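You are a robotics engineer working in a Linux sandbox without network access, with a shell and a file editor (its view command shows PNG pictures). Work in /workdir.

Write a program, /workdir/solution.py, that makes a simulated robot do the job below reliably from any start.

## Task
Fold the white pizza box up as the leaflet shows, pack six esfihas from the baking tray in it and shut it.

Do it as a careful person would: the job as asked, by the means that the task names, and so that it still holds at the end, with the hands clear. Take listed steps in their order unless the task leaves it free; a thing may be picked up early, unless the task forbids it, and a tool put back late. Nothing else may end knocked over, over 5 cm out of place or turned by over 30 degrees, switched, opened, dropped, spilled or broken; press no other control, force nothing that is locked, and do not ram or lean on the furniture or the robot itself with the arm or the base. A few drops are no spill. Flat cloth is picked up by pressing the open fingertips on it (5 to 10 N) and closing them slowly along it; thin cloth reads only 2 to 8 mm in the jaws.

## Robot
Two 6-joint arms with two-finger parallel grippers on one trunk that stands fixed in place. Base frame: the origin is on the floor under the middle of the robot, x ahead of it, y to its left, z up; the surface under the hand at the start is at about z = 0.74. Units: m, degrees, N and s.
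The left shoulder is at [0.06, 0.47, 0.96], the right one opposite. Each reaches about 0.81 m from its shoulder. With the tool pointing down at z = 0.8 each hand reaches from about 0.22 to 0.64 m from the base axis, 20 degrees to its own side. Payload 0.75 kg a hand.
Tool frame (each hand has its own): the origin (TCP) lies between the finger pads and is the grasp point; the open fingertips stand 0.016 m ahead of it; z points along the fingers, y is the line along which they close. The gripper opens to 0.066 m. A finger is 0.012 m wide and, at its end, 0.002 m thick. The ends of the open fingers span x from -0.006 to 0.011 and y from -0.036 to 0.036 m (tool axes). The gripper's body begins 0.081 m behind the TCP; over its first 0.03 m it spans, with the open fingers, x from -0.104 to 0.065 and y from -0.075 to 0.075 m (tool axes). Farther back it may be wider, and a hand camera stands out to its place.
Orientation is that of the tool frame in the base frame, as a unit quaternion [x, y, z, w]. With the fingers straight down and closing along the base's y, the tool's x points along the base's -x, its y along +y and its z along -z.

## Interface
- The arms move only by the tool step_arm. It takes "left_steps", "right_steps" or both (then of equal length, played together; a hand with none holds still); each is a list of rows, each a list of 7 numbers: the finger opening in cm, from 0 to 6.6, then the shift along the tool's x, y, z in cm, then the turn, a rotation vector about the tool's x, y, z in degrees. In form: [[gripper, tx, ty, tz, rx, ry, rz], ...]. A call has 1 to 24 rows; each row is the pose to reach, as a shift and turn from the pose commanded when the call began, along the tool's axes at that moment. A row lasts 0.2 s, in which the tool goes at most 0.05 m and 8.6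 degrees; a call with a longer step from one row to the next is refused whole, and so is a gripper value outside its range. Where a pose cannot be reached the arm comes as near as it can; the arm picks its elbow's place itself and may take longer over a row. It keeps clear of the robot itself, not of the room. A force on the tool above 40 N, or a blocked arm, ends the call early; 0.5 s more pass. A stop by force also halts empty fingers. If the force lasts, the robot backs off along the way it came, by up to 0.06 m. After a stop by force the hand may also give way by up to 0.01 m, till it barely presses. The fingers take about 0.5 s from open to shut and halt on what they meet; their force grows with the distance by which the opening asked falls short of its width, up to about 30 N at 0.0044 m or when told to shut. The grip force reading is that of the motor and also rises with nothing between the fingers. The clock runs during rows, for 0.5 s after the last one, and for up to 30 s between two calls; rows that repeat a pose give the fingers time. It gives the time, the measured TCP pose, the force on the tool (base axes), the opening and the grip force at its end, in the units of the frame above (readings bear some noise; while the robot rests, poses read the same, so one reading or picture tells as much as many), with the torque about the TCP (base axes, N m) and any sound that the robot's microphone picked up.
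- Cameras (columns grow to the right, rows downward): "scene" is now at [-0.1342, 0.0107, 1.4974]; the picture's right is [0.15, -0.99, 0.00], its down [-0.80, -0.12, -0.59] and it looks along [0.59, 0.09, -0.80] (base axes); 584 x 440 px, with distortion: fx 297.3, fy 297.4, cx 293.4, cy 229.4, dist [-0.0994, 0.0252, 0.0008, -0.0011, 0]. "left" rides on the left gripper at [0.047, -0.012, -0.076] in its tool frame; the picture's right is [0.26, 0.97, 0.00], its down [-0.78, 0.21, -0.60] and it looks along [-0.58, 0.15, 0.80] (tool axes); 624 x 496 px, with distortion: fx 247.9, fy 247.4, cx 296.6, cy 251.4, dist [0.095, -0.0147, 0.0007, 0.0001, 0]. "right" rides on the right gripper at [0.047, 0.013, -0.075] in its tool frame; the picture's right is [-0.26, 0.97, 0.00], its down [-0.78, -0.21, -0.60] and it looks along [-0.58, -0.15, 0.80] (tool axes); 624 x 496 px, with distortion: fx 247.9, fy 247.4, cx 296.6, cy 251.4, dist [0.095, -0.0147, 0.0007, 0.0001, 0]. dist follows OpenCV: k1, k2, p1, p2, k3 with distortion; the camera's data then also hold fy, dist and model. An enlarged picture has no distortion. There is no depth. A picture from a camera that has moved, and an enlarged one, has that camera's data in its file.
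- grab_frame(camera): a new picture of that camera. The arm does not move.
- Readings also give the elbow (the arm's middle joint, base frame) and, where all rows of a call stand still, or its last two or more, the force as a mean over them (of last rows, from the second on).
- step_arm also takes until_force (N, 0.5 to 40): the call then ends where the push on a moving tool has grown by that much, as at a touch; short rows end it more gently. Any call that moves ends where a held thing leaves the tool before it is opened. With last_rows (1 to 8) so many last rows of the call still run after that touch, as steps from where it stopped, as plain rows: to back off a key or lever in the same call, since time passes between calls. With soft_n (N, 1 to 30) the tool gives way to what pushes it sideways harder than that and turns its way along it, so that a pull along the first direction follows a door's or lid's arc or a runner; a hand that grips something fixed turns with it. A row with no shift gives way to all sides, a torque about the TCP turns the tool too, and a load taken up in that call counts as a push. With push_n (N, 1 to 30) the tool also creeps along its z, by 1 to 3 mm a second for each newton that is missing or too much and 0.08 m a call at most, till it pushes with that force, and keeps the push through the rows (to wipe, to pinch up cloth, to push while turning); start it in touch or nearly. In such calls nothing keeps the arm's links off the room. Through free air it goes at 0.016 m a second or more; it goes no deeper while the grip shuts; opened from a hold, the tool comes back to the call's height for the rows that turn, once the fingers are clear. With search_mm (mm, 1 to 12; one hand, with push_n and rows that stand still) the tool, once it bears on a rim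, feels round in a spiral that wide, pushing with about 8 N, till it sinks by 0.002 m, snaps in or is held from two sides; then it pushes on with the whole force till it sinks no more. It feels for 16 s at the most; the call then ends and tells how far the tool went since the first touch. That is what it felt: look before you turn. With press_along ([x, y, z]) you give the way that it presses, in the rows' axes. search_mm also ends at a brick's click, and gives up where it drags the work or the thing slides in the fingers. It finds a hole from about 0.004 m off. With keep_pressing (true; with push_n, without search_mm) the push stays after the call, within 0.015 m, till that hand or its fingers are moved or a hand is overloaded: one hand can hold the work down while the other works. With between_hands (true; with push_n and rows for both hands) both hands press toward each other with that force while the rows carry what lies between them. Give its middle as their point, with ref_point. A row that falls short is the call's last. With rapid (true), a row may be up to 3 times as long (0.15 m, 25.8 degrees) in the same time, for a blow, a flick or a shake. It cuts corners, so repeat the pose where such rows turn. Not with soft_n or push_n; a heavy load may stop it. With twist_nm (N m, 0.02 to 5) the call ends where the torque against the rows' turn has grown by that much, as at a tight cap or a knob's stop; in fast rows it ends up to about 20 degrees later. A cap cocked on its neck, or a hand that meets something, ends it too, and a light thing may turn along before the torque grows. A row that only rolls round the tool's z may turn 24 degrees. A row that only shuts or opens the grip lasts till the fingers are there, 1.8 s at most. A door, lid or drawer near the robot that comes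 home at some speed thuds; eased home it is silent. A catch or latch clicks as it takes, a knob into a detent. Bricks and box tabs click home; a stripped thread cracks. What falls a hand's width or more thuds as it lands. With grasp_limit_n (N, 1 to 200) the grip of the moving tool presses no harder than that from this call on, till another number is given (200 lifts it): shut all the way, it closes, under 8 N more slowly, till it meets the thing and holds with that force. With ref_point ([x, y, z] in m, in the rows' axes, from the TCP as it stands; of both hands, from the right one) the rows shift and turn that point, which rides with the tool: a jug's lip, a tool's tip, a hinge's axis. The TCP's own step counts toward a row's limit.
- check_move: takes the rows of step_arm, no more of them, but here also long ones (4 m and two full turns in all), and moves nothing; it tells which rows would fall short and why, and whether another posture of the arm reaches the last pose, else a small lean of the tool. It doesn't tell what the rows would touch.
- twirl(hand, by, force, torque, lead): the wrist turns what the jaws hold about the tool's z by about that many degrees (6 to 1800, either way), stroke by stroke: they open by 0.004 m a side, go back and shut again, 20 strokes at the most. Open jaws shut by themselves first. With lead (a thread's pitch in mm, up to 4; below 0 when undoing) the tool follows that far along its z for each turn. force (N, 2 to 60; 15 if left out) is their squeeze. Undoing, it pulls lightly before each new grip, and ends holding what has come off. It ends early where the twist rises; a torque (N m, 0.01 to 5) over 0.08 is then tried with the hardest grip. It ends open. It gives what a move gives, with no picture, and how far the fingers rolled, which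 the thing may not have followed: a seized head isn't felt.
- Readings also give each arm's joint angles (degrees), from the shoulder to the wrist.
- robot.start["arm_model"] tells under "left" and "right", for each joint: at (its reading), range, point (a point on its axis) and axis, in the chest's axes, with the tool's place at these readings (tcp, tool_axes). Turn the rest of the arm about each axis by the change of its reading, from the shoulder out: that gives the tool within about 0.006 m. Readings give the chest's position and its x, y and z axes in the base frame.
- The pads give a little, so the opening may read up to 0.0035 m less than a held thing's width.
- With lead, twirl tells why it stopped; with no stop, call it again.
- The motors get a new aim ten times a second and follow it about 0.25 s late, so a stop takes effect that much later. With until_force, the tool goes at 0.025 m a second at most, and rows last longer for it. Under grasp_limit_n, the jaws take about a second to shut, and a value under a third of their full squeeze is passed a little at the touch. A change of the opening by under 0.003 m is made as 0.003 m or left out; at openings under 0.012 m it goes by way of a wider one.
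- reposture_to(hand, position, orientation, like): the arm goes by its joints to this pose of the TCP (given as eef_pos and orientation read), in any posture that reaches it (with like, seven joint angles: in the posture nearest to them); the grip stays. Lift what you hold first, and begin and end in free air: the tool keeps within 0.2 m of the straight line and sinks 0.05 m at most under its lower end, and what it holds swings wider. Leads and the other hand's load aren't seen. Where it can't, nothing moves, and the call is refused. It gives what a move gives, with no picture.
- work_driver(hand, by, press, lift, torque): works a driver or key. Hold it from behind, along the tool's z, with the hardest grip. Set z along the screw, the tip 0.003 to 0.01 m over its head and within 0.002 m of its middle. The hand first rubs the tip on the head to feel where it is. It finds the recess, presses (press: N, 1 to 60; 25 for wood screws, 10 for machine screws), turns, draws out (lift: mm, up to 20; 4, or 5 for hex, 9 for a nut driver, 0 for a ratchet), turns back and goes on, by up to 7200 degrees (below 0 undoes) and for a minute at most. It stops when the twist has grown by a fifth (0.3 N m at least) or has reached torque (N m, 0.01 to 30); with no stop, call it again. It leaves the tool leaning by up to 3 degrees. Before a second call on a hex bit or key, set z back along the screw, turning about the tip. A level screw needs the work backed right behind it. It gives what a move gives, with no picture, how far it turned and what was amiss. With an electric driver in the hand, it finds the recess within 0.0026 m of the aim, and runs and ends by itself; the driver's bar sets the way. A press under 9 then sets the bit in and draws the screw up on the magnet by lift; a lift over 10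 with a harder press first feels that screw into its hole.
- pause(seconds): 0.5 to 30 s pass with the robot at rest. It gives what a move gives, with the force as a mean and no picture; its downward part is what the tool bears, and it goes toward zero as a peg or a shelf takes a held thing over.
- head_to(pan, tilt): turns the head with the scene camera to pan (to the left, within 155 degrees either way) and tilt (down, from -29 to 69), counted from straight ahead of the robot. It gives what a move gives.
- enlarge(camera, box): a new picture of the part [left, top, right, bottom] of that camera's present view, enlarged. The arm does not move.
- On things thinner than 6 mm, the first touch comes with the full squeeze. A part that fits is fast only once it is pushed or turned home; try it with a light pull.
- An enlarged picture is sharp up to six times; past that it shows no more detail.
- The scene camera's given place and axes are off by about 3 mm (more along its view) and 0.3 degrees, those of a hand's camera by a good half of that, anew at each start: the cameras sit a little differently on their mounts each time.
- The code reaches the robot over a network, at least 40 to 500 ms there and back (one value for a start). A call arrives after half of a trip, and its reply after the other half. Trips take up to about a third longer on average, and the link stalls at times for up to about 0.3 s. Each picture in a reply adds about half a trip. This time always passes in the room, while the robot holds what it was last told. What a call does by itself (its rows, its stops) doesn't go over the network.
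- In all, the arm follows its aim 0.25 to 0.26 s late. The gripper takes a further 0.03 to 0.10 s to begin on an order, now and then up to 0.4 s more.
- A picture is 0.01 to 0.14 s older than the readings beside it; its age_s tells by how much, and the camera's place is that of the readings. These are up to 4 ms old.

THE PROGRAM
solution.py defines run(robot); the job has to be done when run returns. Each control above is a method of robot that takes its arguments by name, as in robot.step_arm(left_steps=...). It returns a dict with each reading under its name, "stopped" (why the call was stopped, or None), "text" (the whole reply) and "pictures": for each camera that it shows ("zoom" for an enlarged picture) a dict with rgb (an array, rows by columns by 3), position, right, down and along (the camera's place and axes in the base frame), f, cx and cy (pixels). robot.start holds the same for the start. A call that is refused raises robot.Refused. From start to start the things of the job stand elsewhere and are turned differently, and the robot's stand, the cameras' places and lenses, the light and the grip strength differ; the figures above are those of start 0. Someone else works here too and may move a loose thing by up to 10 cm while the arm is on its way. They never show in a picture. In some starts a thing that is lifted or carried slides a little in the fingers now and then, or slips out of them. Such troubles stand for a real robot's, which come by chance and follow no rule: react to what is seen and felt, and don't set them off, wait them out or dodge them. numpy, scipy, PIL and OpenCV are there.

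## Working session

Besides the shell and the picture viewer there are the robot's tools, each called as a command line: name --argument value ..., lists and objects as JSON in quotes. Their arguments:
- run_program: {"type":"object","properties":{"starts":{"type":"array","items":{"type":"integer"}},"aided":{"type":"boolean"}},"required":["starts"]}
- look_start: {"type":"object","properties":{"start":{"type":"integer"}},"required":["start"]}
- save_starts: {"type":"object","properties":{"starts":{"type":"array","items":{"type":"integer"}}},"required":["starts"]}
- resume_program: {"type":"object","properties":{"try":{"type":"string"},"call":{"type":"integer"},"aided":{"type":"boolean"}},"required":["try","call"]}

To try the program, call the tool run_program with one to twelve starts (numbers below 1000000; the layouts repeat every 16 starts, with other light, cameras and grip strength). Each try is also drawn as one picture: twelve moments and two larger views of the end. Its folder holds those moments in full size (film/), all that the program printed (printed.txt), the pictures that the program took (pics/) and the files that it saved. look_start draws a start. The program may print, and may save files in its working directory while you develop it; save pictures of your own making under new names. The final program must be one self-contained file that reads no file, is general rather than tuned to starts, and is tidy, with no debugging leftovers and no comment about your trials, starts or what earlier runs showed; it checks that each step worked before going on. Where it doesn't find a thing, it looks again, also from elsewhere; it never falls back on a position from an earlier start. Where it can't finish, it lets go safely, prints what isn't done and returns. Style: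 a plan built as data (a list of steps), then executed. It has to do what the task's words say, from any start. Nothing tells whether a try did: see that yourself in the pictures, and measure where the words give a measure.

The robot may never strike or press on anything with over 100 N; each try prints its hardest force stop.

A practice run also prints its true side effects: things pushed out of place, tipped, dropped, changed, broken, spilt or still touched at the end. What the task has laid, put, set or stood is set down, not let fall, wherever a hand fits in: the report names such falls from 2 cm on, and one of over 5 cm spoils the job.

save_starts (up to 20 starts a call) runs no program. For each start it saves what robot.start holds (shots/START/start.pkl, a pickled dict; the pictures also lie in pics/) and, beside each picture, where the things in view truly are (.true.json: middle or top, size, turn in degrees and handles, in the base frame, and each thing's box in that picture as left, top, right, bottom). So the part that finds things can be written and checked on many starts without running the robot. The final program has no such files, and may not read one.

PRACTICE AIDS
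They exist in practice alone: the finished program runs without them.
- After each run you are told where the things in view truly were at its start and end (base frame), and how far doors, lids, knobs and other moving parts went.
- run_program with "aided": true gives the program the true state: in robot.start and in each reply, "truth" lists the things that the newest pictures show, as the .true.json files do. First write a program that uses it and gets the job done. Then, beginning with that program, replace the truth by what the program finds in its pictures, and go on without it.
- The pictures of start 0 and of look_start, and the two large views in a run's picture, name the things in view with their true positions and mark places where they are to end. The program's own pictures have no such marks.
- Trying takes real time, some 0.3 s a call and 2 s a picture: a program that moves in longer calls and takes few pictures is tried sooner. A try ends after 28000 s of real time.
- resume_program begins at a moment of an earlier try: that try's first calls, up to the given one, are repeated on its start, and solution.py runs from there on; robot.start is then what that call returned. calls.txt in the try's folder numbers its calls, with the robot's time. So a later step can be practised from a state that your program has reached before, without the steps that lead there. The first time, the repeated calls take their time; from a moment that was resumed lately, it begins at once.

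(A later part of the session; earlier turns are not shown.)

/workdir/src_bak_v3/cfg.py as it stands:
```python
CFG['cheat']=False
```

```bash
cd /workdir/src; cat f_cell.py h_move.py p_plan.py
```

```text
# ---------------------------------------------------------------- looking and making room

PLACES = np.array(list(product(range(250, 521, 10), range(-40, 641, 20), range(-50, 51, 5))), float)
RIGHT_HALF = np.array(list(product((200, 700), (-420, 180), [TABLE])))  # of the table, where the right hand reaches
BATCH = 6


class Cell:
    """The robot's arms, and what is known of the room and the box."""

    def __init__(self, robot):
        self.robot, self.reply, self.clicks, self.locked = robot, robot.start, 0, False
        self.room, self.box, self.scene = Room(), None, None
        self.packed, self.outside, self.vacated = [], [], []  # esfihas in the box and elsewhere, spots on the tray
        self.focus, self.outcomes = None, []  # the crease being worked, and the angles that this may leave
        self.left, self.right = Arm(self, 'left'), Arm(self, 'right')

    def call(self, control, **arguments):
        try:
            self.reply = getattr(self.robot, control)(**arguments)
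        except self.robot.Refused as refusal:
            raise Retry(str(refusal))
        self.clicks += len(re.findall(r'\bclick\b', self.reply['text']))
        return self.reply

    def ceiling(self):
        """The height above which a hand is clear of the box."""
        return max(90, self.extent()[:, 2].max() - TABLE + 15) if self.box else 90

    def overview(self):
        """A picture of the whole table, with both arms out of the way."""
        self.right.park()
        self.left.park()
        self.call('head_to', pan=15, tilt=50)
        self.scene = View(self.robot.grab_frame(camera='scene')['pictures']['scene'], self.room)
        return self.scene

    def close_up(self, points):
        """An enlarged picture of these points and what lies round them, from where the head took its overview."""
        pixels = self.scene.project(points)
        part = np.clip([pixels.min(0) - 10, pixels.max(0) + 10], 0, self.scene.light.shape[::-1]).astype(int)
        return View(self.robot.enlarge(camera='scene', box=part.ravel().tolist())['pictures']['zoom'], self.room)

    def guesses(self):
        """The shapes that the box may have now."""
        return [self.box.bent(outcome) for outcome in self.outcomes + [{}]] if self.box else []

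    def extent(self):
        return np.vstack([box.rim() for box in self.guesses()])

    def esfihas_outside(self):
        """The esfihas that are not in the box; while one is missing, a wider and then a hand's picture is searched."""
        middle, found = RIGHT_HALF.mean(0), []
        for picture in (lambda: self.close_up(RIGHT_HALF), lambda: self.scene,
                        lambda: self.peer(self.right, middle, -UP, self.ceiling() + 220)):
            if len(found) + len(self.packed) < BATCH:
                found += [e for e in find_esfihas(picture(), middle, 330) if abs(self.box.to_box(e)[:2]).max() > 110
                          and all(np.linalg.norm(e - other) > 35 for other in found)]
        self.right.park()
        return found

    def survey(self):
        """Find the box, the tray and the free part of the table from above."""
        view = self.overview()
        guesses = [Box((400, 220, 0), box.angles) for box in self.guesses()] or [Box((400, 220, 0))]
        fit = max((Fit([view], box).searched(260, 45, 12).refined(FIXED, (5, 3, 2)) for box in guesses), key=Fit.merit)
        expect(fit.agreement() > 0.45, 'the box is not seen')
        self.box = Fit([self.close_up(fit.box.rim())], fit.box).refined(FIXED, (12, 8, 5, 3, 2)).box
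        if not self.packed:
            esfihas = self.esfihas_outside()
            expect(len(esfihas) > 3, 'the tray is not seen')
            self.room.survey(view, self.box, esfihas)

    def measure(self, arm, count):
        """Measure an arm's errors from pictures of the box, taken in postures as unlike as can be."""
        choices = [choice for spot in product((-90, 90), (-120, 120, 320), [0])
                   for choice in arm.viewpoints(self.box.to_world(spot), 230, (-25, 0, 20, 40))]
        expect(len(choices) >= count, 'the hand cannot get a view of the box')
        joints = np.array([arm.solve(pose.point, pose.axes, posture) for pose, posture in choices])
        joints *= [3, 3, 2, 0.6, 1, 0.6]
        nearest, views = -np.linalg.norm(joints - np.median(joints, 0), axis=1), []
        arm.error[:] = 0
        for index in range(count + 4):
            pick = nearest.argmax()
            distance = np.linalg.norm(joints - joints[pick], axis=1)
            nearest = np.minimum(nearest, distance) if index else distance
            arm.go(*choices[pick])
            view = arm.view()
            if align_camera(view, self.box):
                views.append(view)
                misses = arm.fit(views)
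                if misses.max() > 8:
                    del views[misses.argmax()]
                    arm.fit(views)
            if len(views) == count:
                return views
        raise Retry('the pictures of the box do not agree')

    def start(self):
        """Find the box, and measure the left arm by pictures of it and a touch on it."""
        self.survey()
        arm, views = self.left, self.measure(self.left, 8)
        spots = [Pose(self.box.to_world((u, v, CARD)), about(2, azimuth) @ about(1, 180), 40)
                 for u, v, azimuth in product((0, -60, 60), (0, 60), (0, -45))]
        spot = max(spots, key=lambda pose: min(12, arm.margin(*stack([pose]), BENT)))
        arm.go(spot.above(40), BENT)
        arm.touch(spot, 2)
        arm.fit(views, touched=arm.joints())
        arm.path([spot.above(40)])
        arm.measured = True

    def peer(self, arm, target, sight, distance):
        """A picture from the viewpoint that looks at the target most nearly along this line of sight."""
        def cost(choice):
            pose, posture = choice
            line = unit(target - pose.point - pose.axes @ (CAMERA - TIP))
            travel = abs(arm.solve(pose.point, pose.axes, posture) - arm.joints()).max()
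            return travel / 10 + arccos(line @ sight) + arccos(line @ pose.axes @ SIGHT) / 2

        inward = unit((SHOULDER[arm.side] - target) * [1, 1, 0])
        choices = [choice for inset in (0, 60, 120)
                   for choice in arm.viewpoints(target + inset * inward, distance, (-25, -5, 15, 35))]
        expect(choices, 'the hand cannot get a view')
        arm.go(*min(choices, key=cost))
        return arm.view()

    def look(self):
        """Match the box anew to pictures from the head and the left hand, two if a crease has been worked."""
        spot, out = (self.focus.spot * [1, 1, 0], self.focus.out) if self.focus else (0 * UP, np.array([0.0, -1, 0]))
        self.right.park()
        for attempt in range(3):
            views = [self.peer(self.left, self.box.to_world(spot + 10 * UP), -cs(slant) @ [UP, self.box.axes @ out],
                               self.ceiling() + 140 + 40 * attempt)
                     for slant in ((25, -35) if self.outcomes or attempt else (0,))]
            box = locate([self.close_up(self.extent())] + views, self.box, self.outcomes)
            if box:
                self.box, self.focus, self.outcomes = box, None, []
                return
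            if attempt:
                self.survey()
        raise Retry('the box is not seen')

    def take_stock(self):
        """Match the box anew, and see from above which esfihas lie in it and which do not."""
        self.look()
        self.overview()
        close = self.close_up(self.box.to_world(list(product((-120, 120), (-120, 220), (0, 45)))))
        fit = Fit([close], self.box).refined(FIXED, (12, 8, 5, 3))
        expect(fit.agreement() > 0.45, 'the box is not seen')
        seen = [fit.box.to_box(e)[:2] for e in find_esfihas(fit.views[0], fit.box.origin, 140)]
        self.packed = [e for e in seen if abs(e).max() < 100]
        self.outside = self.esfihas_outside()

    def check_lid(self):
        """Match the box anew from above, where all of a raised lid is in sight."""
        self.overview()
        box = locate([self.close_up(self.extent())], self.box, self.outcomes)
        if box:
            self.box, self.outcomes = box, []
        else:
            self.look()

    def confirm(self, arm, leeway=7):
        """Whether the head and this hand, from where it is, see the box as it was; they make its place finer."""
        box = locate([self.close_up(self.extent()), arm.view()], self.box, [])
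        if box and box.is_like(self.box, leeway):
            self.box = Box(box.place, self.box.angles)
            return True
        return False

    def approach(self, crease, hover, posture, outcomes):
        """Bring the left hand over its work, and make sure from there that the box is still as it was."""
        self.left.go(hover(), posture)
        if not self.confirm(self.left):
            before, self.focus = self.box, crease
            self.look()
            expect(self.box.is_like(before), 'the box has moved')
            self.left.go(hover(), posture)
        self.focus, self.outcomes = crease if outcomes else None, outcomes

    def margins(self, arm, poses, posture, places):
        """The room that the arm would have for these poses with the box at each of these places."""
        points, axes = stack(poses)
        spin = about(2, places[:, 2] - self.box.place[2])
        points = (points - self.box.origin) @ np.swapaxes(spin, 1, 2) + TABLE * UP
        return arm.margin(points + np.c_[places[:, :2], 0 * places[:, 0]][:, None], spin[:, None] @ axes, posture)

    def room_for(self, paths, places):
        """The left arm's room at each of these places for the best of these paths, in its better posture."""
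        return np.max([self.margins(self.left, path, p, places) for path in paths for p in (BENT, FLIPPED)], 0)

    def here(self):
        return self.box.place[None]

    def free_places(self):
        return PLACES[self.room.for_box(self.box, PLACES) > 0]

    def require(self, room_at):
        """Raise Misplaced if a move has too little room here, by this function of places, and the box can be moved."""
        here = room_at(self.here())[0]
        if here < 1:
            places = self.free_places()
            there = room_at(places)
            shift = there.max() > here + 4 and plan_move(self, places, there)
            if shift:
                raise Misplaced(*shift)
            expect(here > -10, 'the box cannot be moved')

    def choose(self, options, poses):
        """The option and posture that leave the left arm most room for its poses."""
        pairs = list(product(options, (BENT, FLIPPED)))
        rooms = [self.margins(self.left, poses(option), posture, self.here())[0] for option, posture in pairs]
        return pairs[np.argmax(np.minimum(rooms, 12) - 0.2 * np.arange(len(pairs)))]

    def begin(self, options, poses, outcomes, movable=True, rises=False):
        """Choose among creases for a move with these poses, and bring the hand to the first pose."""
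        if movable:
            self.require(lambda places: np.minimum(self.room_for(map(poses, options), places),
                                                   self.room.for_box(self.box, places, rises) + 25 * (not rises)))
        crease, posture = self.choose(options, poses)
        self.approach(crease, lambda: poses(crease)[0], posture, outcomes)
        return crease


# ---------------------------------------------------------------- moving the box

EARS = [name for name in NAMES if name.endswith('ear')]
EFFORT = np.array([1, 1, 3]) / 100  # of a change of place


def grip_on(crease):
    """The poses that take the box by this flap; the last one pinches it."""
    angle = crease.cell.box[crease.name]
    if angle >= 60:
        return [crease.astride(angle, 70, 32), crease.astride(angle, 17, 32), crease.astride(angle, 17)]
    way, depth = crease.fork(crease.edge(), -42, 26)
    return way + [crease.astride(48, length_of(crease.name) - depth - 4)]


def handles(cell):
    """The flaps by which the box may be moved, with the poses for that and what using each costs."""
    box = cell.box
    for side in ('far side', 'near side'):
        for crease in creases(cell, side, (0, 60, -60)) * bool(box[side] > RAISED):
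            yield crease, grip_on(crease), [], 0 if box[side] >= 60 else 3
    for ear in EARS:
        for crease in ear_creases(cell, ear) * bool(box[PANELS[ear].parent] < 8):
            if box[ear] > RAISED:
                yield crease, grip_on(crease), [], 2
            else:
                yield (crease, [crease.at(64, 8, -42, 28, OUTSIDE), crease.astride(48, 24)],
                       [crease.at(60, 0, -7, OPEN, OUTSIDE), crease.at(-14, 3, 34, 58, INSIDE)], 4)


def plan_move(cell, places, room):
    """The handle, posture and place that give most room for the next move, or get nearest to such a place."""
    arm, start = cell.left, cell.box.place
    good = places[room >= min(5, room.max() - 1)]
    short, short_now = (cKDTree(good * EFFORT).query(p * EFFORT)[0] for p in (places, start))
    depth = cKDTree(places[room < 1] * EFFORT).query(places * EFFORT)[0] if (room < 1).any() else 0
    worth = (0.5 * np.clip(room, 0, 12) + 8 * np.minimum(depth, 0.3) - 10 * short
             - abs(places - start) @ EFFORT - 0.03 * abs(places[:, 2]))
    now = min(0, cell.room.for_box(cell.box, cell.here())[0]) - 5
    ways = [start + share * (places - start) for share in (0.25, 0.5, 0.75, 1)]
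    clear = np.all([cell.room.for_box(cell.box, way) > now for way in ways[:3]], 0)
    clear &= (abs(places - start) @ EFFORT > 0.12) & (short < short_now - 0.05)
    best = (-np.inf, None)
    for (crease, poses, prying, cost), posture in product(handles(cell), (BENT, FLIPPED)):
        reach = 2 + min(cell.room_for([prying or poses], cell.here())[0],
                        cell.margins(arm, poses, posture, cell.here())[0])
        if reach > -8:
            carried = np.min([cell.margins(arm, poses[-2:], posture, way) for way in ways]
                             + [cell.margins(arm, poses, posture, places) + 2], 0)
            scores = np.where(clear & (carried > -5), worth - cost + 2 * np.minimum(carried, min(0, reach)), -np.inf)
            best = max(best, (scores.max(), (crease, posture, places[scores.argmax()])), key=lambda pair: pair[0])
    return best[1]


def move_box(cell, crease, posture, place):
    """Drag the box to a place by a side or an ear; an ear that still lies flat is only raised."""
    if cell.box[crease.name] <= RAISED:
        return lift_ear(cell, crease.name, movable=False)
    cell.approach(crease, lambda: grip_on(crease)[0], posture, [])
    arm, way, start, carried = cell.left, grip_on(crease), cell.box, []
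    arm.path(way[1:2])
    arm.path(way[2:], step=6)
    arm.fingers(0)
    for share in np.linspace(0, 1, 8):
        cell.box = Box(start.place + share * (place - start.place), start.angles)
        carried.append(grip_on(crease)[-1])
    arm.path([pose.above(3) for pose in carried] + carried[-1:], step=20)
    arm.path(grip_on(crease)[-2::-1], step=15)


# ---------------------------------------------------------------- the plan

Step = namedtuple('Step', 'done move arguments', defaults=[()])
Stage = namedtuple('Stage', 'title steps look', defaults=[Cell.look])
ALLOWANCE = 18  # for one step; its own move costs 3, and moving the box for it 1


def bent(goal):
    """A test for one of these creases having reached its angle."""
    return lambda cell: any(cell.box[name] >= angle for name, angle in goal.items())


def side_steps(which):
    side = which + ' side'
    return [Step(bent({side: 14}), lever_side, [side]),
            Step(bent({side: 32}), pry_side, [side]),
            Step(bent({side: 60}), bite_side, [side]),
            Step(bent({side: 78}), draw_over, [side, (0, 45, -45), 45, 162])]


def ear_steps(which):
    front, back = which + ' front ear', which + ' back ear'
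    return [Step(bent({front: 70}), roll_ear, [front, 148, 36, 18, 85]),
            Step(bent({back: 81}), roll_ear, [back, 162, 40, 22, 95])]


def wing_steps(which):
    wing = which + ' wing'
    return [Step(bent({wing: 45}), bend_tab, [wing, (260, 225, 295), 126, 75]),
            Step(bent({wing: 86}), draw_over, [wing, (260, 225, 295), 38, 173])]


PLAN = [
    Stage('find the box', [Step(lambda cell: cell.left.measured, Cell.start)]),
    Stage('fold the sides up', side_steps('far') + side_steps('near')),
    Stage('fold the four ears in', ear_steps('near') + ear_steps('far')),
    Stage('fold the front wall up and roll it over the ears', [
        Step(bent({'front wall': 9, STRIP: 34}), rock, ['front wall', 44]),
        Step(bent({STRIP: 34}), raise_strip),
        Step(bent({'front wall': 42, STRIP: 85}), raise_wall),
        Step(bent({STRIP: 66}), crease_top),
        Step(bent({'front wall': 82}), fold_strip),
        Step(lambda cell: cell.locked, press_strip)]),
    Stage('raise the back wall and the lid', [Step(bent({'back wall': 7}), rock, ['back wall', 46])]),
    Stage('fold the wings and the flap in', wing_steps('far') + wing_steps('near')
          + [Step(bent({'flap': 50}), bend_tab, ['flap', [0], 116, 75])]),
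    Stage('pack six esfihas', [Step(lambda cell: cell.right.measured, measure_right)]
          + [Step(holds(count), pack_esfiha) for count in range(1, BATCH + 1)], Cell.take_stock),
    Stage('shut the lid', [Step(bent({LONG: 162}), shut_lid), Step(bent({LONG: 175}), press_lid)], Cell.check_lid),
]


def attempt(cell, step):
    """Make a step's move, or move the box for it; returns what that cost of the step's allowance."""
    try:
        step.move(cell, *step.arguments)
        return 3
    except Misplaced as need:
        move_box(cell, *need.args)
        return 1


def let_go(cell):
    for arm in (cell.right, cell.left):
        with suppress(Retry):
            arm.let_go()


def work(cell, stage):
    """Go on with the first step of a stage that is not done, and look after each move; True once all are done."""
    spent, index, moved = [0] * len(stage.steps), 0, False
    while spent[index] < ALLOWANCE + 6:
        try:
            if moved and cell.left.measured:
                stage.look(cell)
            pending = [k for k, step in enumerate(stage.steps) if not step.done(cell)]
            if not pending or spent[pending[0]] >= ALLOWANCE:
                return not pending
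            index, moved = pending[0], True
            spent[index] += attempt(cell, stage.steps[index])
        except Exception as reason:
            print('trying again:', reason)
            spent[index] += 2
            let_go(cell)
    return False


def run(robot):
    cell, remaining = Cell(robot), list(PLAN)
    while remaining and work(cell, remaining[0]):
        del remaining[0]
    let_go(cell)
    for arm in (cell.right, cell.left):
        with suppress(Retry):
            arm.park()
    print('not done: ' + '; '.join(stage.title for stage in remaining) if remaining else 'the box is packed and shut')
```

```bash
cd /workdir; cat /tmp/mont.py; cat src/z_debug.py; cat src/cfg.py; ls runs/138_start304/pics | grep png | tr '\n' ' ' | cut -c1-4000
```

```text
import sys
from PIL import Image
d=sys.argv[1]; cols=int(sys.argv[2]); fs=sys.argv[3:]
w,h=(624,496) if cols<4 else (468,372)
W=Image.new('RGB',(w*cols,h*((len(fs)+cols-1)//cols)))
for k,f in enumerate(fs):
    im=Image.open(f'{d}/{f}.png'); im.thumbnail((w,h)); W.paste(im,(w*(k%cols),h*(k//cols)))
W.save('/tmp/m.png')


# ================= debug harness (not part of the final program)
import pickle, time, os, glob, traceback, sys, builtins
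np.set_printoptions(suppress=True, precision=1, linewidth=200)
CFG = dict(stop=None, cheat=True, only_survey=False)
exec(open('/workdir/src/cfg.py').read())
LOG = open('log.txt', 'w', buffering=1)
def log(*a): builtins.print(*a, file=LOG)
print = log
AB = {n: ''.join(w[0] for w in n.split()) for n in NAMES}; AB.update({'far wing': 'fW', 'near wing': 'nW'})
def fmt(v, n=0): return ' '.join('%.*f' % (n, x) for x in v)
TRUE = {'angles': {}, 'place': None, 'tilt': 0, 'fresh': set(), 'es': []}
OFF = np.zeros(3)
def read_truth(reply):
    TRUE['fresh'] = set(); es = []; TRUE['held'] = None
    for t in reply.get('truth') or []:
        n = t['name'].replace('white pizza box', '').strip().replace('left', 'near').replace('right', 'far').replace('lid wing', 'wing').replace('lid flap', 'flap')
        if n == '': TRUE['place'] = np.array([t['centre'][0] * 1000, t['centre'][1] * 1000, t['yaw']]) + OFF; TRUE['tilt'] = t.get('tilt', 0); TRUE['fresh'].add('base')
        elif n in NAMES and 'now' in t: TRUE['angles'][n] = t['now']; TRUE['fresh'].add(n)
        elif n == 'esfiha': es.append(np.array(t['centre']) * 1000 + OFF * [1, 1, 0]); TRUE['held'] = (t.get('tilt'), round(t['foot_top_z'][0] * 1000 - TABLE)) if t['centre'][2] > 0.762 else TRUE.get('held')
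    if es: TRUE['es'] = es
class Spy:
    def __init__(s, robot): s.r = robot; s.start = robot.start; s.Refused = robot.Refused; s.n = 0; s.cell = None; s.last = {}; s.pics = 0; s.reply = robot.start; read_truth(robot.start)
    def __getattr__(s, name):
        def f(**k):
            r = getattr(s.r, name)(**k); s.n += 1; read_truth(r); c = s.cell
            if name in ('grab_frame', 'enlarge'): s.pics += 1; s.pic = r['pictures'][k['camera'] if name == 'grab_frame' else 'zoom']; return r
            s.reply = r
            ch = ' '.join('%s=%.0f' % (AB[n], a) for n, a in TRUE['angles'].items() if abs(a - s.last.get(n, 0)) > 1.2)
            s.last.update({n: a for n, a in TRUE['angles'].items() if abs(a - s.last.get(n, 0)) > 1.2})
            if name == 'step_arm' and c and c.box:
                h = 'left' if 'left_steps' in k else 'right'; arm = getattr(c, h); c.reply = r; p = arm.pose().point
                b = Box(TRUE['place']) if TRUE['place'] is not None else c.box
                who = [x.name for x in traceback.extract_stack()[:-1] if x.name not in ('send', 'call', 'path', 'move', 'press_on')][-1]
                ex = [l for l in r['text'].split('\n') if not l.startswith(('clock', 'left_', 'right_', 'chest', 'head', 'stops so far', 'left joints allow', 'right joints allow'))]
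                if who != 'swing_to' or ex or ch: log('   %d %s %s @ %s e %s F %s g %.1f %.0fN %s box %s %s %s' % (s.n, who, h[0], fmt(b.to_box(p)), fmt((p - arm.goal.point) @ b.axes), fmt(r[h + '_force']), arm.width, r[h + '_gripper_force'], ch, fmt(b.place), TRUE['tilt'] or '', ('HELD %s %s ' % TRUE['held'] if TRUE['held'] else '') + (str(ex)[:130] if ex else '')))
            elif r.get('stopped') or ch: log('   %d %s %s %s' % (s.n, name, r.get('stopped') or '', ch))
            return r
        return f
def true_box(box):
    b = box.bent(TRUE['angles']) if TRUE['angles'] else box.copy()
    if TRUE['place'] is not None and 'base' in TRUE['fresh']: b.place = np.where(abs(b.place - TRUE['place']) > [4, 4, 1.5], TRUE['place'], b.place)
    return b
SEEN = []
def compare(cell, tag, prior, outcomes):
    expected = {n for o in outcomes for n in o}
    spy, b = cell.robot, cell.box
    bad = {n: (b[n], TRUE['angles'][n]) for n in TRUE['fresh'] if n != 'base' and abs(b[n] - TRUE['angles'][n]) > (2 if n in ('lid', 'back wall') else 3.5)}
    d = b.place - TRUE['place'] if 'base' in TRUE['fresh'] else np.zeros(3)
    log(' %s %d pic %d t %.0f place %s d %s' % (tag, spy.n, spy.pics, spy.reply['clock'], fmt(b.place), fmt(d, 1)), ' '.join('%s=%.0f' % (AB[n], b[n]) for n in NAMES if n in expected), 'BAD ' + ' '.join('%s %.0f/%.0f' % (AB[n], *v) for n, v in bad.items()) if bad else '')
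    SEEN.append(dict(tag=tag, n=spy.n, pic=spy.pics, joints=cell.left.joints(), error=cell.left.error.copy(), prior=(prior.place, prior.angles), outcomes=outcomes, est=(b.place.copy(), b.angles.copy()), true=(TRUE['place'], dict(TRUE['angles']), set(TRUE['fresh']))))
    if CFG['cheat']:
        for n, v in bad.items():
            if abs(v[0] - v[1]) > 6: b.angles[NAMES.index(n)] = v[1]
def wrap(cls, name):
    old = getattr(cls, name)
    def deco(f): setattr(cls, name, lambda *a, **k: f(old, *a, **k))
    return deco
@wrap(Cell, 'look')
def _(old, cell):
    prior, outcomes = cell.box.copy(), cell.outcomes
    old(cell); compare(cell, 'LOOK', prior, outcomes); save(cell)
@wrap(Cell, 'take_stock')
def _(old, cell):
    old(cell); save(cell)
    log(' STOCK', cell.robot.n, np.round(cell.packed).astype(int).tolist(), len(cell.outside), 'true', [np.round(cell.box.to_box(e)).astype(int).tolist() for e in TRUE['es'] if outside_by(cell.box, e) < 20])
@wrap(Cell, 'check_lid')
def _(old, cell):
    prior, outcomes = cell.box.copy(), cell.outcomes
    old(cell); pickle.dump((cell.robot.pic, prior.place, prior.angles, TRUE), open('lid%d.pkl' % cell.robot.n, 'wb')); compare(cell, 'LID', prior, outcomes); save(cell)
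def save(cell):
    if TRUE['place'] is not None:
        st = dict(off=OFF, place=cell.box.place, angles=cell.box.angles, el=cell.left.error, er=cell.right.error, stage=STATE.get('stage', 0), room_file=STATE['room'], extra={k: v for k, v in cell.__dict__.items() if k in ('packed', 'outside', 'vacated', 'clicks', 'locked')}, mr=cell.right.measured, title=PLAN[STATE.get('stage', 0)].title)
        pickle.dump(st, open('/workdir/state2/%.2f_%.4f.pkl' % (cell.robot.reply['clock'], cell.robot.reply['left_eef_pos'][0]), 'wb'))
@wrap(Cell, 'approach')
def _(old, cell, crease, hover, posture, outcomes):
    prior = cell.box.copy(); old(cell, crease, hover, posture, outcomes); compare(cell, 'hover %s %s %+d %+d' % (AB[crease.name], fmt(crease.spot[:2]), crease.sign, posture), prior, [])
@wrap(Cell, 'confirm')
def _(old, cell, arm, *a):
    prior = cell.box.copy(); ok = old(cell, arm, *a)
    if not ok or arm.side == 'right' or cell.right.measured: compare(cell, 'confirm %s %s' % (arm.side, ok), prior, [])
    return ok
@wrap(Cell, 'overview')
def _(old, cell):
    v = old(cell); pickle.dump(cell.robot.pic, open('overview%d.pkl' % cell.robot.n, 'wb')); return v
@wrap(Cell, 'measure')
def _(old, cell, arm, count):
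    vs = old(cell, arm, count); log('MEASURED', arm.side, arm.error, 'box', cell.box.place, TRUE['place'])
    if arm.side == 'left' and TRUE['place'] is not None: OFF[:] += cell.box.place - TRUE['place']; TRUE['place'] = cell.box.place.copy()
    STATE['room'] = '/workdir/state2/room_%d.bin' % (abs(hash(cell.box.place.tobytes())) % 10 ** 9); pickle.dump(cell.room.__dict__, open(STATE['room'], 'wb'))
    return vs
PLAN = [st._replace(look=getattr(Cell, st.look.__name__)) for st in PLAN]
STATE = {}; T0 = time.time()
VIEWS = []
@wrap(Arm, 'fit')
def _(old, arm, *a, **k):
    m = old(arm, *a, **k)
    if m.max() > 5: log(' FIT', arm.side, m)
    return m
@wrap(Arm, 'view')
def _(old, arm):
    v = old(arm); b = arm.cell.box
    VIEWS.append(dict(pic=arm.cell.robot.pics, n=arm.cell.robot.n, side=arm.side, joints=v.joints, error=arm.error.copy(), place=b.place.copy(), angles=b.angles.copy(), true=(TRUE['place'], dict(TRUE['angles']), set(TRUE['fresh']), list(TRUE['es'])))); return v
@wrap(Cell, 'close_up')
def _(old, cell, points):
    v = old(cell, points); b = cell.box or Box((0, 0, 0))
    VIEWS.append(dict(pic=cell.robot.pics, n=cell.robot.n, side='scene', joints=cell.left.joints(), error=None, place=b.place.copy(), angles=b.angles.copy(), true=(TRUE['place'], dict(TRUE['angles']), set(TRUE['fresh']), list(TRUE['es'])))); return v
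_attempt, _work, _move_box, _Cell = attempt, work, move_box, Cell
def attempt(cell, step):
    log('STEP', step.move.__name__, *step.arguments[:1], 'call', cell.robot.n, 'real %.0f' % (time.time() - T0))
    if CFG['stop'] and CFG['stop'] in step.move.__name__ + ' ' + str(step.arguments[:1]): raise SystemExit
    return _attempt(cell, step)
def move_box(cell, *a): log(' MOVE'); return _move_box(cell, *a)
_pick_up = pick_up
def pick_up(arm, source, tilt): log(' PICK', arm.side, fmt(arm.cell.box.to_box(source)), tilt); return _pick_up(arm, source, tilt)
def work(cell, stage): STATE['stage'] = PLAN.index(stage); return _work(cell, stage)
def resume(spy):
    r = spy.start; f = min(glob.glob('/workdir/state2/*.pkl'), key=lambda f: abs(np.array(f[16:-4].split('_'), float) - [r['clock'], r['left_eef_pos'][0]]) @ [1, 100])
    st = pickle.load(open(f, 'rb')); OFF[:] = st['off']; read_truth(r); cell = spy.cell = _Cell(spy); cell.room.__dict__ = pickle.load(open(st['room_file'], 'rb')); STATE['room'] = st['room_file']
    cell.left.error, cell.right.error, cell.left.measured, cell.right.measured = st['el'], st['er'], True, st.get('mr', False); cell.box = true_box(Box(st['place'], st['angles'])); cell.__dict__.update(st['extra'])
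    for arm in (cell.left, cell.right): arm.goal = arm.pose()
    cell.overview()
    log('RESUMED', f, r['clock'], cell.box.place, cell.box.angles)
    if 'resume' in CFG: return CFG['resume'](cell)
    for stage in PLAN[st['stage'] + ('title' not in st):]:
        if not work(cell, stage): log('GAVE UP', stage.title); break
_run = run
def run(robot):
    global Cell
    spy, t0, end = Spy(robot), time.time(), 'done'
    def Cell(r): spy.cell = _Cell(r); return spy.cell
    try:
        if robot.start['clock'] > 0: resume(spy)
        elif CFG['only_survey']: CFG['only_survey'](Cell(spy))
        else: _run(spy)
    except SystemExit: end = 'stopped'
    except Exception as e: log(traceback.format_exc()); end = repr(e)[:150]
    pickle.dump(SEEN, open('seen.pkl', 'wb')); pickle.dump(VIEWS, open('views.pkl', 'wb')); b = spy.cell.box
    builtins.print(end, 'calls', spy.n, 'real %.0f' % (time.time() - t0), ' '.join('%s=%.0f' % (AB[n], a) for n, a in (TRUE['angles'].items() or zip(NAMES, b.angles)) if abs(a) > 3))
    if not CFG.get('keep_view'): robot.head_to(pan=150, tilt=-25); robot.grab_frame(camera='scene')
CFG.update(cheat=False, stop='roll_ear')
000_left.png 000_right.png 000_scene.png 005_scene.png 006_zoom.png 007_zoom.png 010_left.png 014_left.png 019_left.png 024_left.png 028_left.png 033_left.png 037_left.png 040_left.png 053_left.png 054_zoom.png 058_zoom.png 059_left.png 079_left.png 082_left.png 083_zoom.png 087_zoom.png 088_left.png 108_left.png 110_left.png 112_zoom.png 115_zoom.png 116_left.png 139_left.png 141_left.png 142_zoom.png 146_zoom.png 147_left.png 164_left.png 166_left.png 167_zoom.png 170_zoom.png 172_left.png 193_left.png 195_left.png 196_zoom.png 200_zoom.png 201_left.png 211_left.png 212_zoom.png 215_zoom.png 216_left.png 233_left.png 236_left.png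 237_zoom.png 240_zoom.png 241_left.png 258_left.png 260_left.png 261_zoom.png 265_zoom.png 266_left.png 282_left.png 284_left.png 285_zoom.png 288_zoom.png 289_left.png 299_left.png 300_zoom.png 303_zoom.png 304_left.png 320_left.png 323_left.png 324_zoom.png 327_zoom.png 328_left.png 348_left.png 350_left.png 351_zoom.png 355_zoom.png 356_left.png 365_left.png 366_zoom.png 369_zoom.png 370_left.png 382_left.png 384_left.png 385_zoom.png 388_zoom.png 389_left.png 401_left.png 403_left.png 404_zoom.png 408_zoom.png 409_left.png 418_left.png 419_zoom.png 422_zoom.png 423_left.png 435_left.png 437_left.png 438_zoom.png 441_zoom.png 442_left.png 454_left.png 456_left.png 457_zoom.png 460_zoom.png 461_left.png 471_left.png 472_zoom.png 475_zoom.png 476_left.png 487_left.png 489_left.png 490_zoom.png 496_zoom.png 497_left.png 506_left.png 507_zoom.png 510_zoom.png 511_left.png 526_left.png 528_left.png 529_zoom.png 532_zoom.png 533_left.png 544_left.png 546_left.png 547_zoom.png 551_zoom.png 552_left.png 563_left.png 565_left.png 566_zoom.png 569_zoom.png 570_left.png 594_left.png 596_left.png 597_zoom.png 601_zoom.png 602_left.png 611_left.png 613_left.png 614_zoom.png 617_zoom.png 618_left.png 628_left.png 631_left.png 632_zoom.png 635_zoom.png 636_left.png 648_left.png 650_left.png 651_zoom.png 654_zoom.png 655_left.png 668_left.png 670_left.png 671_zoom.png 674_zoom.png 675_left.png 686_left.png 688_left.png 689_zoom.png 693_zoom.png 694_left.png 703_left.png 705_left.png 706_zoom.png 709_zoom.png 710_left.png 719_left.png 721_left.png 722_zoom.png 726_zoom.png 727_left.png 736_left.png 738_left.png 739_zoom.png 
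```

```bash
cd /workdir; awk '{printf "%s:%s:%s ", $1,$2,substr($4,1,2)}' runs/138_start304/calls.txt | tr ' ' '\n' | sed -n 440,680p | tr '\n' ' '; echo; grep -v "step_arm\|reposture_to" runs/138_start304/calls.txt | head -5; ls runs/138_start304/pics | head -6; cat runs/138_start304/pics/$(ls runs/138_start304/pics | grep json | tail -1)
```

```text
440:834.3:re 441:837.0:re 442:838.2:st 443:838.6:en 444:839.1:gr 445:841.7:st 446:843.4:st 447:844.5:st 448:847.4:st 449:849.5:st 450:850.8:st 451:852.1:st 452:853.6:re 453:854.0:gr 454:854.5:en 455:857.8:re 456:859.3:st 457:859.6:en 458:860.2:gr 459:862.8:st 460:863.8:st 461:864.9:st 462:866.0:st 463:868.2:st 464:870.0:st 465:873.1:st 466:876.0:st 467:877.8:st 468:879.6:st 469:881.0:st 470:882.6:st 471:884.6:re 472:885.0:gr 473:889.3:re 474:889.7:gr 475:890.2:en 476:896.9:re 477:898.2:st 478:898.6:en 479:899.1:gr 480:901.3:st 481:904.8:st 482:906.7:st 483:909.6:st 484:911.9:st 485:913.7:st 486:916.1:st 487:917.7:st 488:919.0:st 489:921.1:re 490:921.4:gr 491:925.7:re 492:926.0:gr 493:926.6:en 494:932.1:re 495:933.4:st 496:933.7:en 497:934.3:gr 498:937.1:st 499:938.4:st 500:941.4:st 501:943.7:st 502:948.0:st 503:949.8:st 504:952.0:st 505:953.6:st 506:954.7:st 507:956.9:re 508:957.3:gr 509:961.6:re 510:962.0:gr 511:962.5:en 512:969.2:re 513:970.5:st 514:970.8:en 515:971.4:gr 516:973.8:st 517:975.0:st 518:977.9:st 519:980.2:st 520:983.5:st 521:986.2:st 522:987.7:st 523:990.1:st 524:992.8:st 525:995.3:st 526:998.5:st 527:1001.3:st 528:1003.4:st 529:1004.4:st 530:1005.9:st 531:1007.5:st 532:1009.2:st 533:1011.2:st 534:1013.2:st 535:1015.9:st 536:1017.0:st 537:1019.5:re 538:1019.9:gr 539:1024.2:re 540:1024.5:gr 541:1025.1:en 542:1034.3:re 543:1035.6:st 544:1035.9:en 545:1036.5:gr 546:1038.7:st 547:1040.8:st 548:1045.8:st 549:1047.0:st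 550:1049.1:st 551:1050.5:st 552:1051.5:st 553:1054.1:re 554:1054.5:gr 555:1058.8:re 556:1059.1:gr 557:1059.7:en 558:1069.1:re 559:1070.4:st 560:1070.8:en 561:1071.3:gr 562:1073.5:st 563:1074.6:st 564:1076.6:st 565:1081.6:st 566:1082.9:st 567:1084.9:st 568:1086.3:st 569:1087.4:st 570:1089.9:re 571:1090.3:gr 572:1094.6:re 573:1094.9:gr 574:1095.5:en 575:1104.8:re 576:1106.1:st 577:1106.4:en 578:1107.0:gr 579:1109.2:st 580:1110.3:st 581:1111.3:st 582:1112.4:st 583:1114.5:st 584:1119.5:st 585:1120.7:st 586:1122.8:st 587:1124.2:st 588:1125.2:st 589:1127.8:re 590:1128.2:gr 591:1132.4:re 592:1132.8:gr 593:1133.3:en 594:1143.0:re 595:1144.2:st 596:1144.6:en 597:1145.2:gr 598:1147.4:st 599:1148.5:st 600:1149.6:st 601:1150.7:st 602:1152.7:st 603:1157.7:st 604:1159.0:st 605:1161.0:st 606:1162.4:st 607:1163.5:st 608:1166.0:re 609:1166.4:gr 610:1170.6:re 611:1171.0:gr 612:1171.6:en 613:1180.3:re 614:1181.6:st 615:1182.0:en 616:1182.5:gr 617:1184.7:st 618:1185.8:st 619:1186.8:st 620:1188.9:st 621:1193.4:st 622:1194.6:st 623:1196.7:st 624:1198.5:st 625:1199.5:st 626:1202.1:re 627:1202.5:gr 628:1206.8:re 629:1207.1:gr 630:1207.7:en 631:1217.2:re 632:1218.5:st 633:1218.8:en 634:1219.4:gr 635:1221.6:st 636:1223.7:st 637:1228.6:st 638:1229.9:st 639:1231.9:st 640:1233.3:st 641:1234.5:st 642:1237.0:re 643:1237.4:gr 644:1241.7:re 645:1242.0:gr 646:1242.6:en 647:1251.9:re 648:1253.2:st 649:1253.5:en 650:1254.1:gr 651:1256.3:st 652:1258.3:st 653:1263.3:st 654:1264.6:st 655:1266.6:st 656:1268.0:st 657:1269.1:st 658:1271.7:re 659:1272.0:gr 660:1276.3:re 661:1276.7:gr 662:1277.3:en 663:1287.2:re 664:1288.6:st 665:1289.0:en 666:1289.6:gr 667:1291.7:st 668:1293.8:st 669:1298.8:st 670:1299.9:st 671:1302.0:st 672:1303.3:st 673:1304.4:st 674:1307.0:re 675:1307.3:gr 676:1311.6:re 677:1312.0:gr 678:1312.6:en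 679:1322.7:re 
3 5.9 s head_to
4 6.3 s grab_frame
5 8.5 s enlarge
6 9.1 s enlarge
8 12.3 s grab_frame
000_left.json
000_left.png
000_right.json
000_right.png
000_scene.json
000_scene.png
{"position": [-0.1325, 0.0199, 1.5023], "right": [0.2588, -0.9659, 0.0], "down": [-0.7392, -0.198, -0.6437], "along": [0.6218, 0.1666, -0.7653], "f": 875.8, "cx": 675.9, "cy": 207.7, "age_s": 0.131}
```

```bash
cd /workdir; python3 /tmp/mont.py runs/138_start304/pics 4 529_zoom 547_zoom 566_zoom 597_zoom 544_left 563_left 594_left 611_left 546_left 565_left 596_left 613_left
```

```text
(no output)
```

View /tmp/m.png

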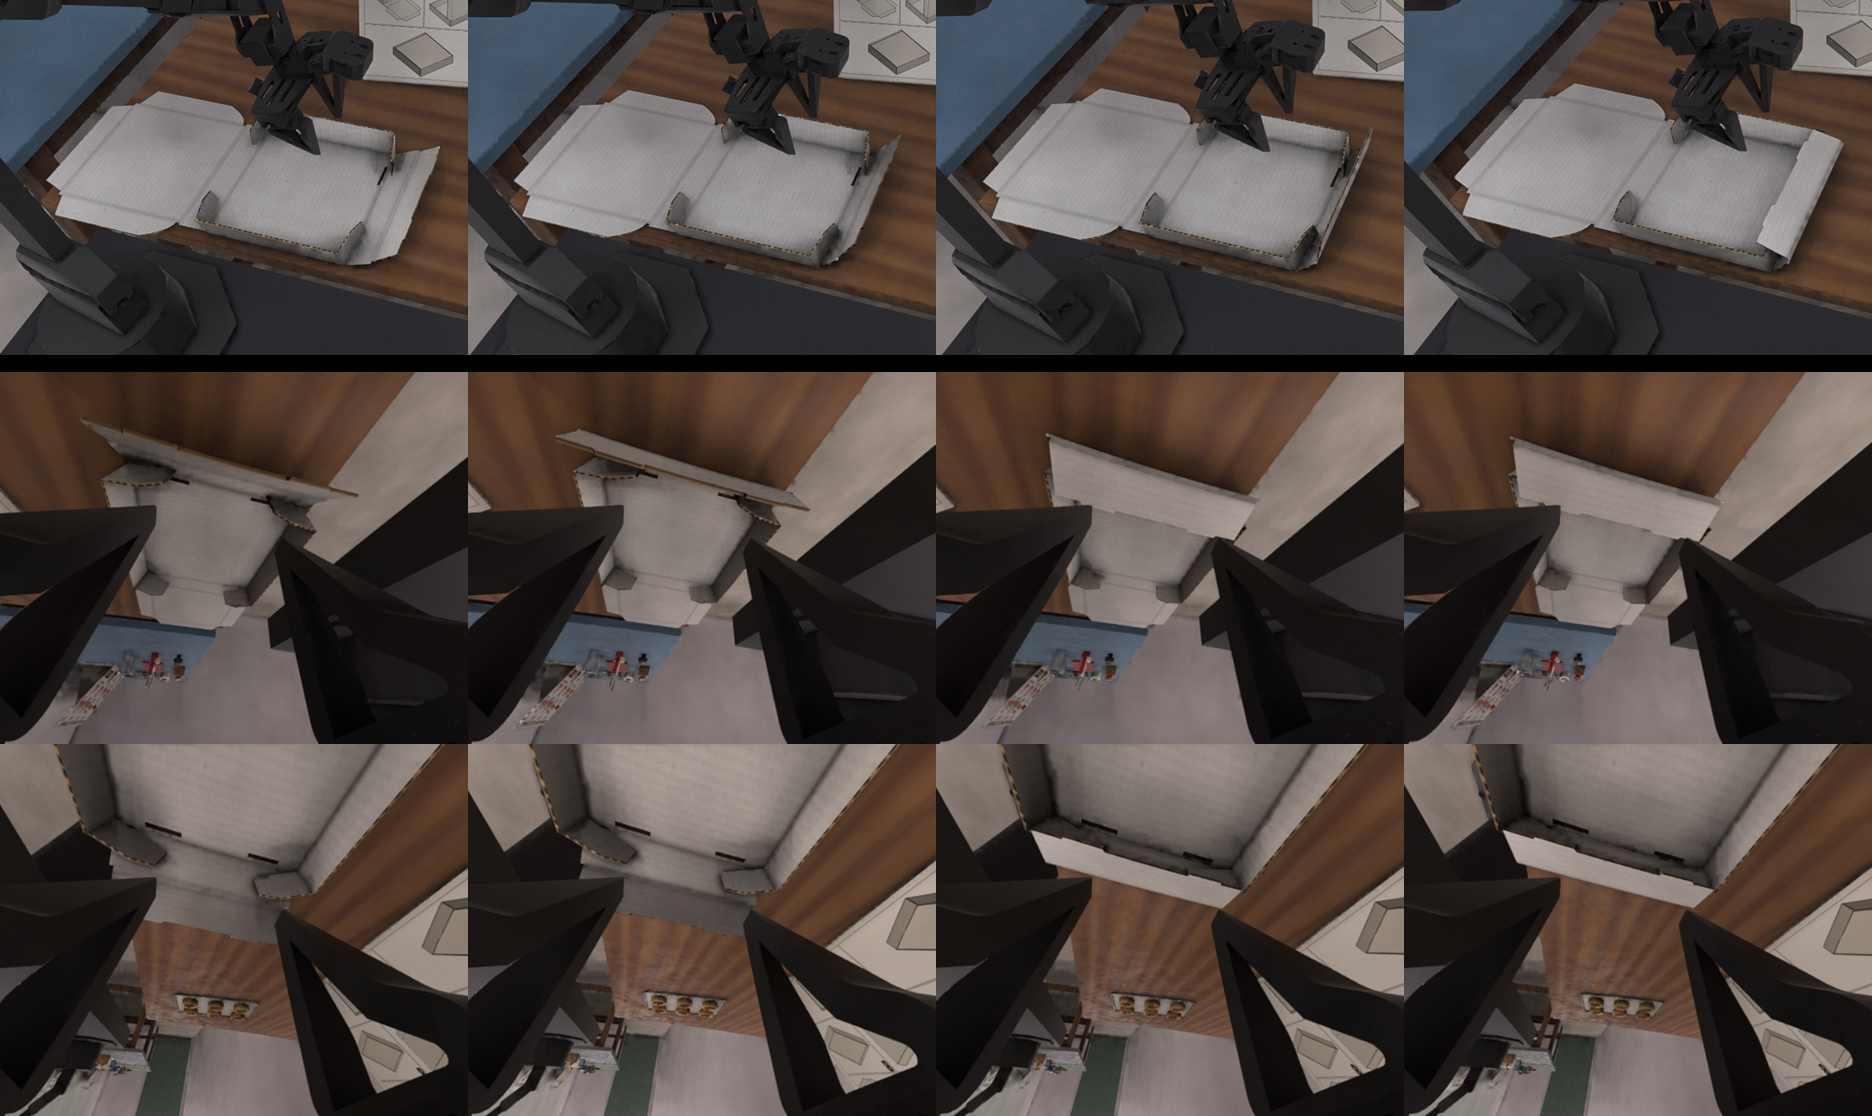

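```bash
cd /workdir; ls runs/138_start307/pics | grep zoom.png | tr '\n' ' '; awk '{printf "%s:%s:%s ", $1,$2,substr($4,1,2)}' runs/138_start307/calls.txt | tr ' ' '\n' | sed -n 170,503p | tr '\n' ' '
```

```text
006_zoom.png 007_zoom.png 053_zoom.png 057_zoom.png 081_zoom.png 086_zoom.png 099_zoom.png 103_zoom.png 124_zoom.png 128_zoom.png 150_zoom.png 154_zoom.png 175_zoom.png 178_zoom.png 198_zoom.png 202_zoom.png 219_zoom.png 223_zoom.png 243_zoom.png 247_zoom.png 258_zoom.png 261_zoom.png 281_zoom.png 284_zoom.png 308_zoom.png 311_zoom.png 323_zoom.png 326_zoom.png 348_zoom.png 351_zoom.png 372_zoom.png 375_zoom.png 387_zoom.png 390_zoom.png 402_zoom.png 405_zoom.png 424_zoom.png 427_zoom.png 438_zoom.png 441_zoom.png 457_zoom.png 460_zoom.png 476_zoom.png 479_zoom.png 495_zoom.png 498_zoom.png 514_zoom.png 517_zoom.png 533_zoom.png 536_zoom.png 552_zoom.png 170:267.3:re 171:268.4:st 172:268.5:en 173:268.6:gr 174:270.1:st 175:270.8:st 176:273.2:st 177:275.0:st 178:277.6:st 179:279.4:st 180:280.4:st 181:282.7:st 182:284.2:st 183:285.4:st 184:288.8:re 185:288.9:gr 186:292.9:re 187:292.9:gr 188:293.0:en 189:297.0:re 190:297.9:st 191:298.0:en 192:298.1:gr 193:300.2:st 194:301.2:st 195:302.5:st 196:303.5:st 197:305.0:st 198:306.3:st 199:308.3:st 200:310.1:st 201:311.6:st 202:312.8:st 203:315.6:st 204:317.6:st 205:318.7:st 206:320.8:re 207:320.9:gr 208:324.9:re 209:324.9:gr 210:325.1:en 211:333.8:re 212:334.7:st 213:334.8:en 214:334.9:gr 215:337.0:st 216:338.4:st 217:339.2:st 218:341.8:st 219:343.6:st 220:344.6:st 221:345.6:st 222:346.9:re 223:346.9:gr 224:347.0:en 225:350.2:re 226:351.2:st 227:351.3:en 228:351.4:gr 229:353.3:st 230:354.3:st 231:355.1:st 232:356.4:st 233:357.8:st 234:358.9:st 235:364.5:st 236:366.8:st 237:368.9:st 238:370.3:st 239:372.0:st 240:373.1:st 241:375.2:re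 242:375.2:gr 243:379.2:re 244:379.3:gr 245:379.4:en 246:385.3:re 247:386.4:st 248:386.5:en 249:386.6:gr 250:388.9:st 251:389.8:st 252:390.6:st 253:391.3:st 254:392.1:st 255:393.5:st 256:394.4:st 257:395.8:st 258:397.7:st 259:399.0:st 260:400.9:st 261:402.3:st 262:403.2:st 263:406.0:st 264:408.0:st 265:409.1:st 266:410.6:re 267:410.6:gr 268:413.6:re 269:413.6:gr 270:413.7:en 271:421.2:re 272:422.2:st 273:422.2:en 274:422.3:gr 275:424.4:st 276:425.4:st 277:426.2:st 278:428.7:st 279:430.5:st 280:431.6:st 281:432.5:st 282:433.9:re 283:434.0:gr 284:434.1:en 285:436.4:re 286:437.3:st 287:437.4:en 288:437.5:gr 289:439.4:st 290:440.4:st 291:441.1:st 292:441.9:st 293:442.6:st 294:444.0:st 295:445.2:st 296:446.4:st 297:448.6:st 298:450.2:st 299:451.5:st 300:452.9:st 301:454.8:st 302:456.5:st 303:457.6:st 304:459.1:re 305:459.2:gr 306:460.9:re 307:461.0:gr 308:461.1:en 309:464.5:re 310:465.4:st 311:465.5:en 312:465.6:gr 313:467.5:st 314:468.5:st 315:469.8:st 316:471.0:st 317:472.2:st 318:473.9:st 319:475.4:st 320:476.8:st 321:478.1:st 322:480.2:st 323:480.9:st 324:482.8:st 325:484.6:st 326:485.6:st 327:487.3:re 328:487.3:gr 329:489.1:re 330:489.1:gr 331:489.2:en 332:497.2:re 333:498.2:st 334:498.2:en 335:498.3:gr 336:500.4:st 337:501.9:st 338:502.6:st 339:508.0:st 340:509.8:st 341:510.9:st 342:511.8:st 343:513.1:re 344:513.2:gr 345:513.3:en 346:523.8:re 347:524.8:st 348:524.8:en 349:524.9:gr 350:527.0:st 351:528.0:st 352:528.7:st 353:531.3:st 354:533.1:st 355:534.1:st 356:535.1:st 357:536.4:re 358:536.4:gr 359:536.5:en 360:538.7:re 361:539.9:st 362:540.0:en 363:540.1:gr 364:541.6:st 365:542.4:st 366:543.1:st 367:545.1:st 368:547.1:st 369:549.7:st 370:551.3:st 371:553.9:st 372:555.4:st 373:557.1:st 374:558.6:st 375:559.5:st 376:561.6:re 377:561.7:gr 378:565.4:re 379:565.5:gr 380:565.6:en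 381:574.9:re 382:576.1:st 383:576.1:en 384:576.2:gr 385:578.3:st 386:579.8:st 387:580.5:st 388:584.5:st 389:586.3:st 390:587.4:st 391:588.3:st 392:589.5:re 393:589.6:gr 394:589.8:en 395:592.6:re 396:593.6:st 397:593.6:en 398:593.7:gr 399:595.9:st 400:596.8:st 401:602.2:st 402:604.6:st 403:608.1:st 404:609.1:st 405:610.9:st 406:612.6:st 407:613.5:st 408:614.7:re 409:614.8:gr 410:618.6:re 411:618.7:gr 412:618.8:en 413:625.4:re 414:626.4:st 415:626.4:en 416:626.5:gr 417:628.6:st 418:629.6:st 419:635.0:st 420:637.3:st 421:640.9:st 422:642.4:st 423:644.2:st 424:645.9:st 425:646.9:st 426:648.1:re 427:648.2:gr 428:652.1:re 429:652.1:gr 430:652.2:en 431:658.9:re 432:659.9:st 433:659.9:en 434:660.0:gr 435:662.1:st 436:663.1:st 437:668.5:st 438:670.8:st 439:674.4:st 440:675.4:st 441:677.2:st 442:678.9:st 443:679.9:st 444:681.1:re 445:681.2:gr 446:685.0:re 447:685.1:gr 448:685.2:en 449:692.1:re 450:693.1:st 451:693.1:en 452:693.2:gr 453:695.4:st 454:696.3:st 455:701.7:st 456:704.1:st 457:707.6:st 458:709.1:st 459:710.9:st 460:712.5:st 461:713.5:st 462:714.7:re 463:714.8:gr 464:718.6:re 465:718.7:gr 466:718.8:en 467:725.3:re 468:726.3:st 469:726.4:en 470:726.4:gr 471:728.6:st 472:729.5:st 473:734.9:st 474:737.3:st 475:740.9:st 476:742.3:st 477:744.1:st 478:745.8:st 479:746.8:st 480:748.0:re 481:748.1:gr 482:752.0:re 483:752.0:gr 484:752.1:en 485:758.9:re 486:759.9:st 487:759.9:en 488:760.0:gr 489:762.1:st 490:763.1:st 491:768.5:st 492:770.4:st 493:774.0:st 494:775.0:st 495:776.8:st 496:778.4:st 497:779.4:st 498:780.6:re 499:780.6:gr 500:784.5:re 501:784.6:gr 502:784.7:en 503:791.1:re 
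```

```bash
cd /workdir; python3 /tmp/mont.py runs/138_start307/pics 4 243_zoom 258_zoom 281_zoom 308_zoom 323_zoom 348_zoom 372_zoom 387_zoom 402_zoom 424_zoom 438_zoom 441_zoom 457_zoom 460_zoom 476_zoom 552_zoom
```

```text
(no output)
```

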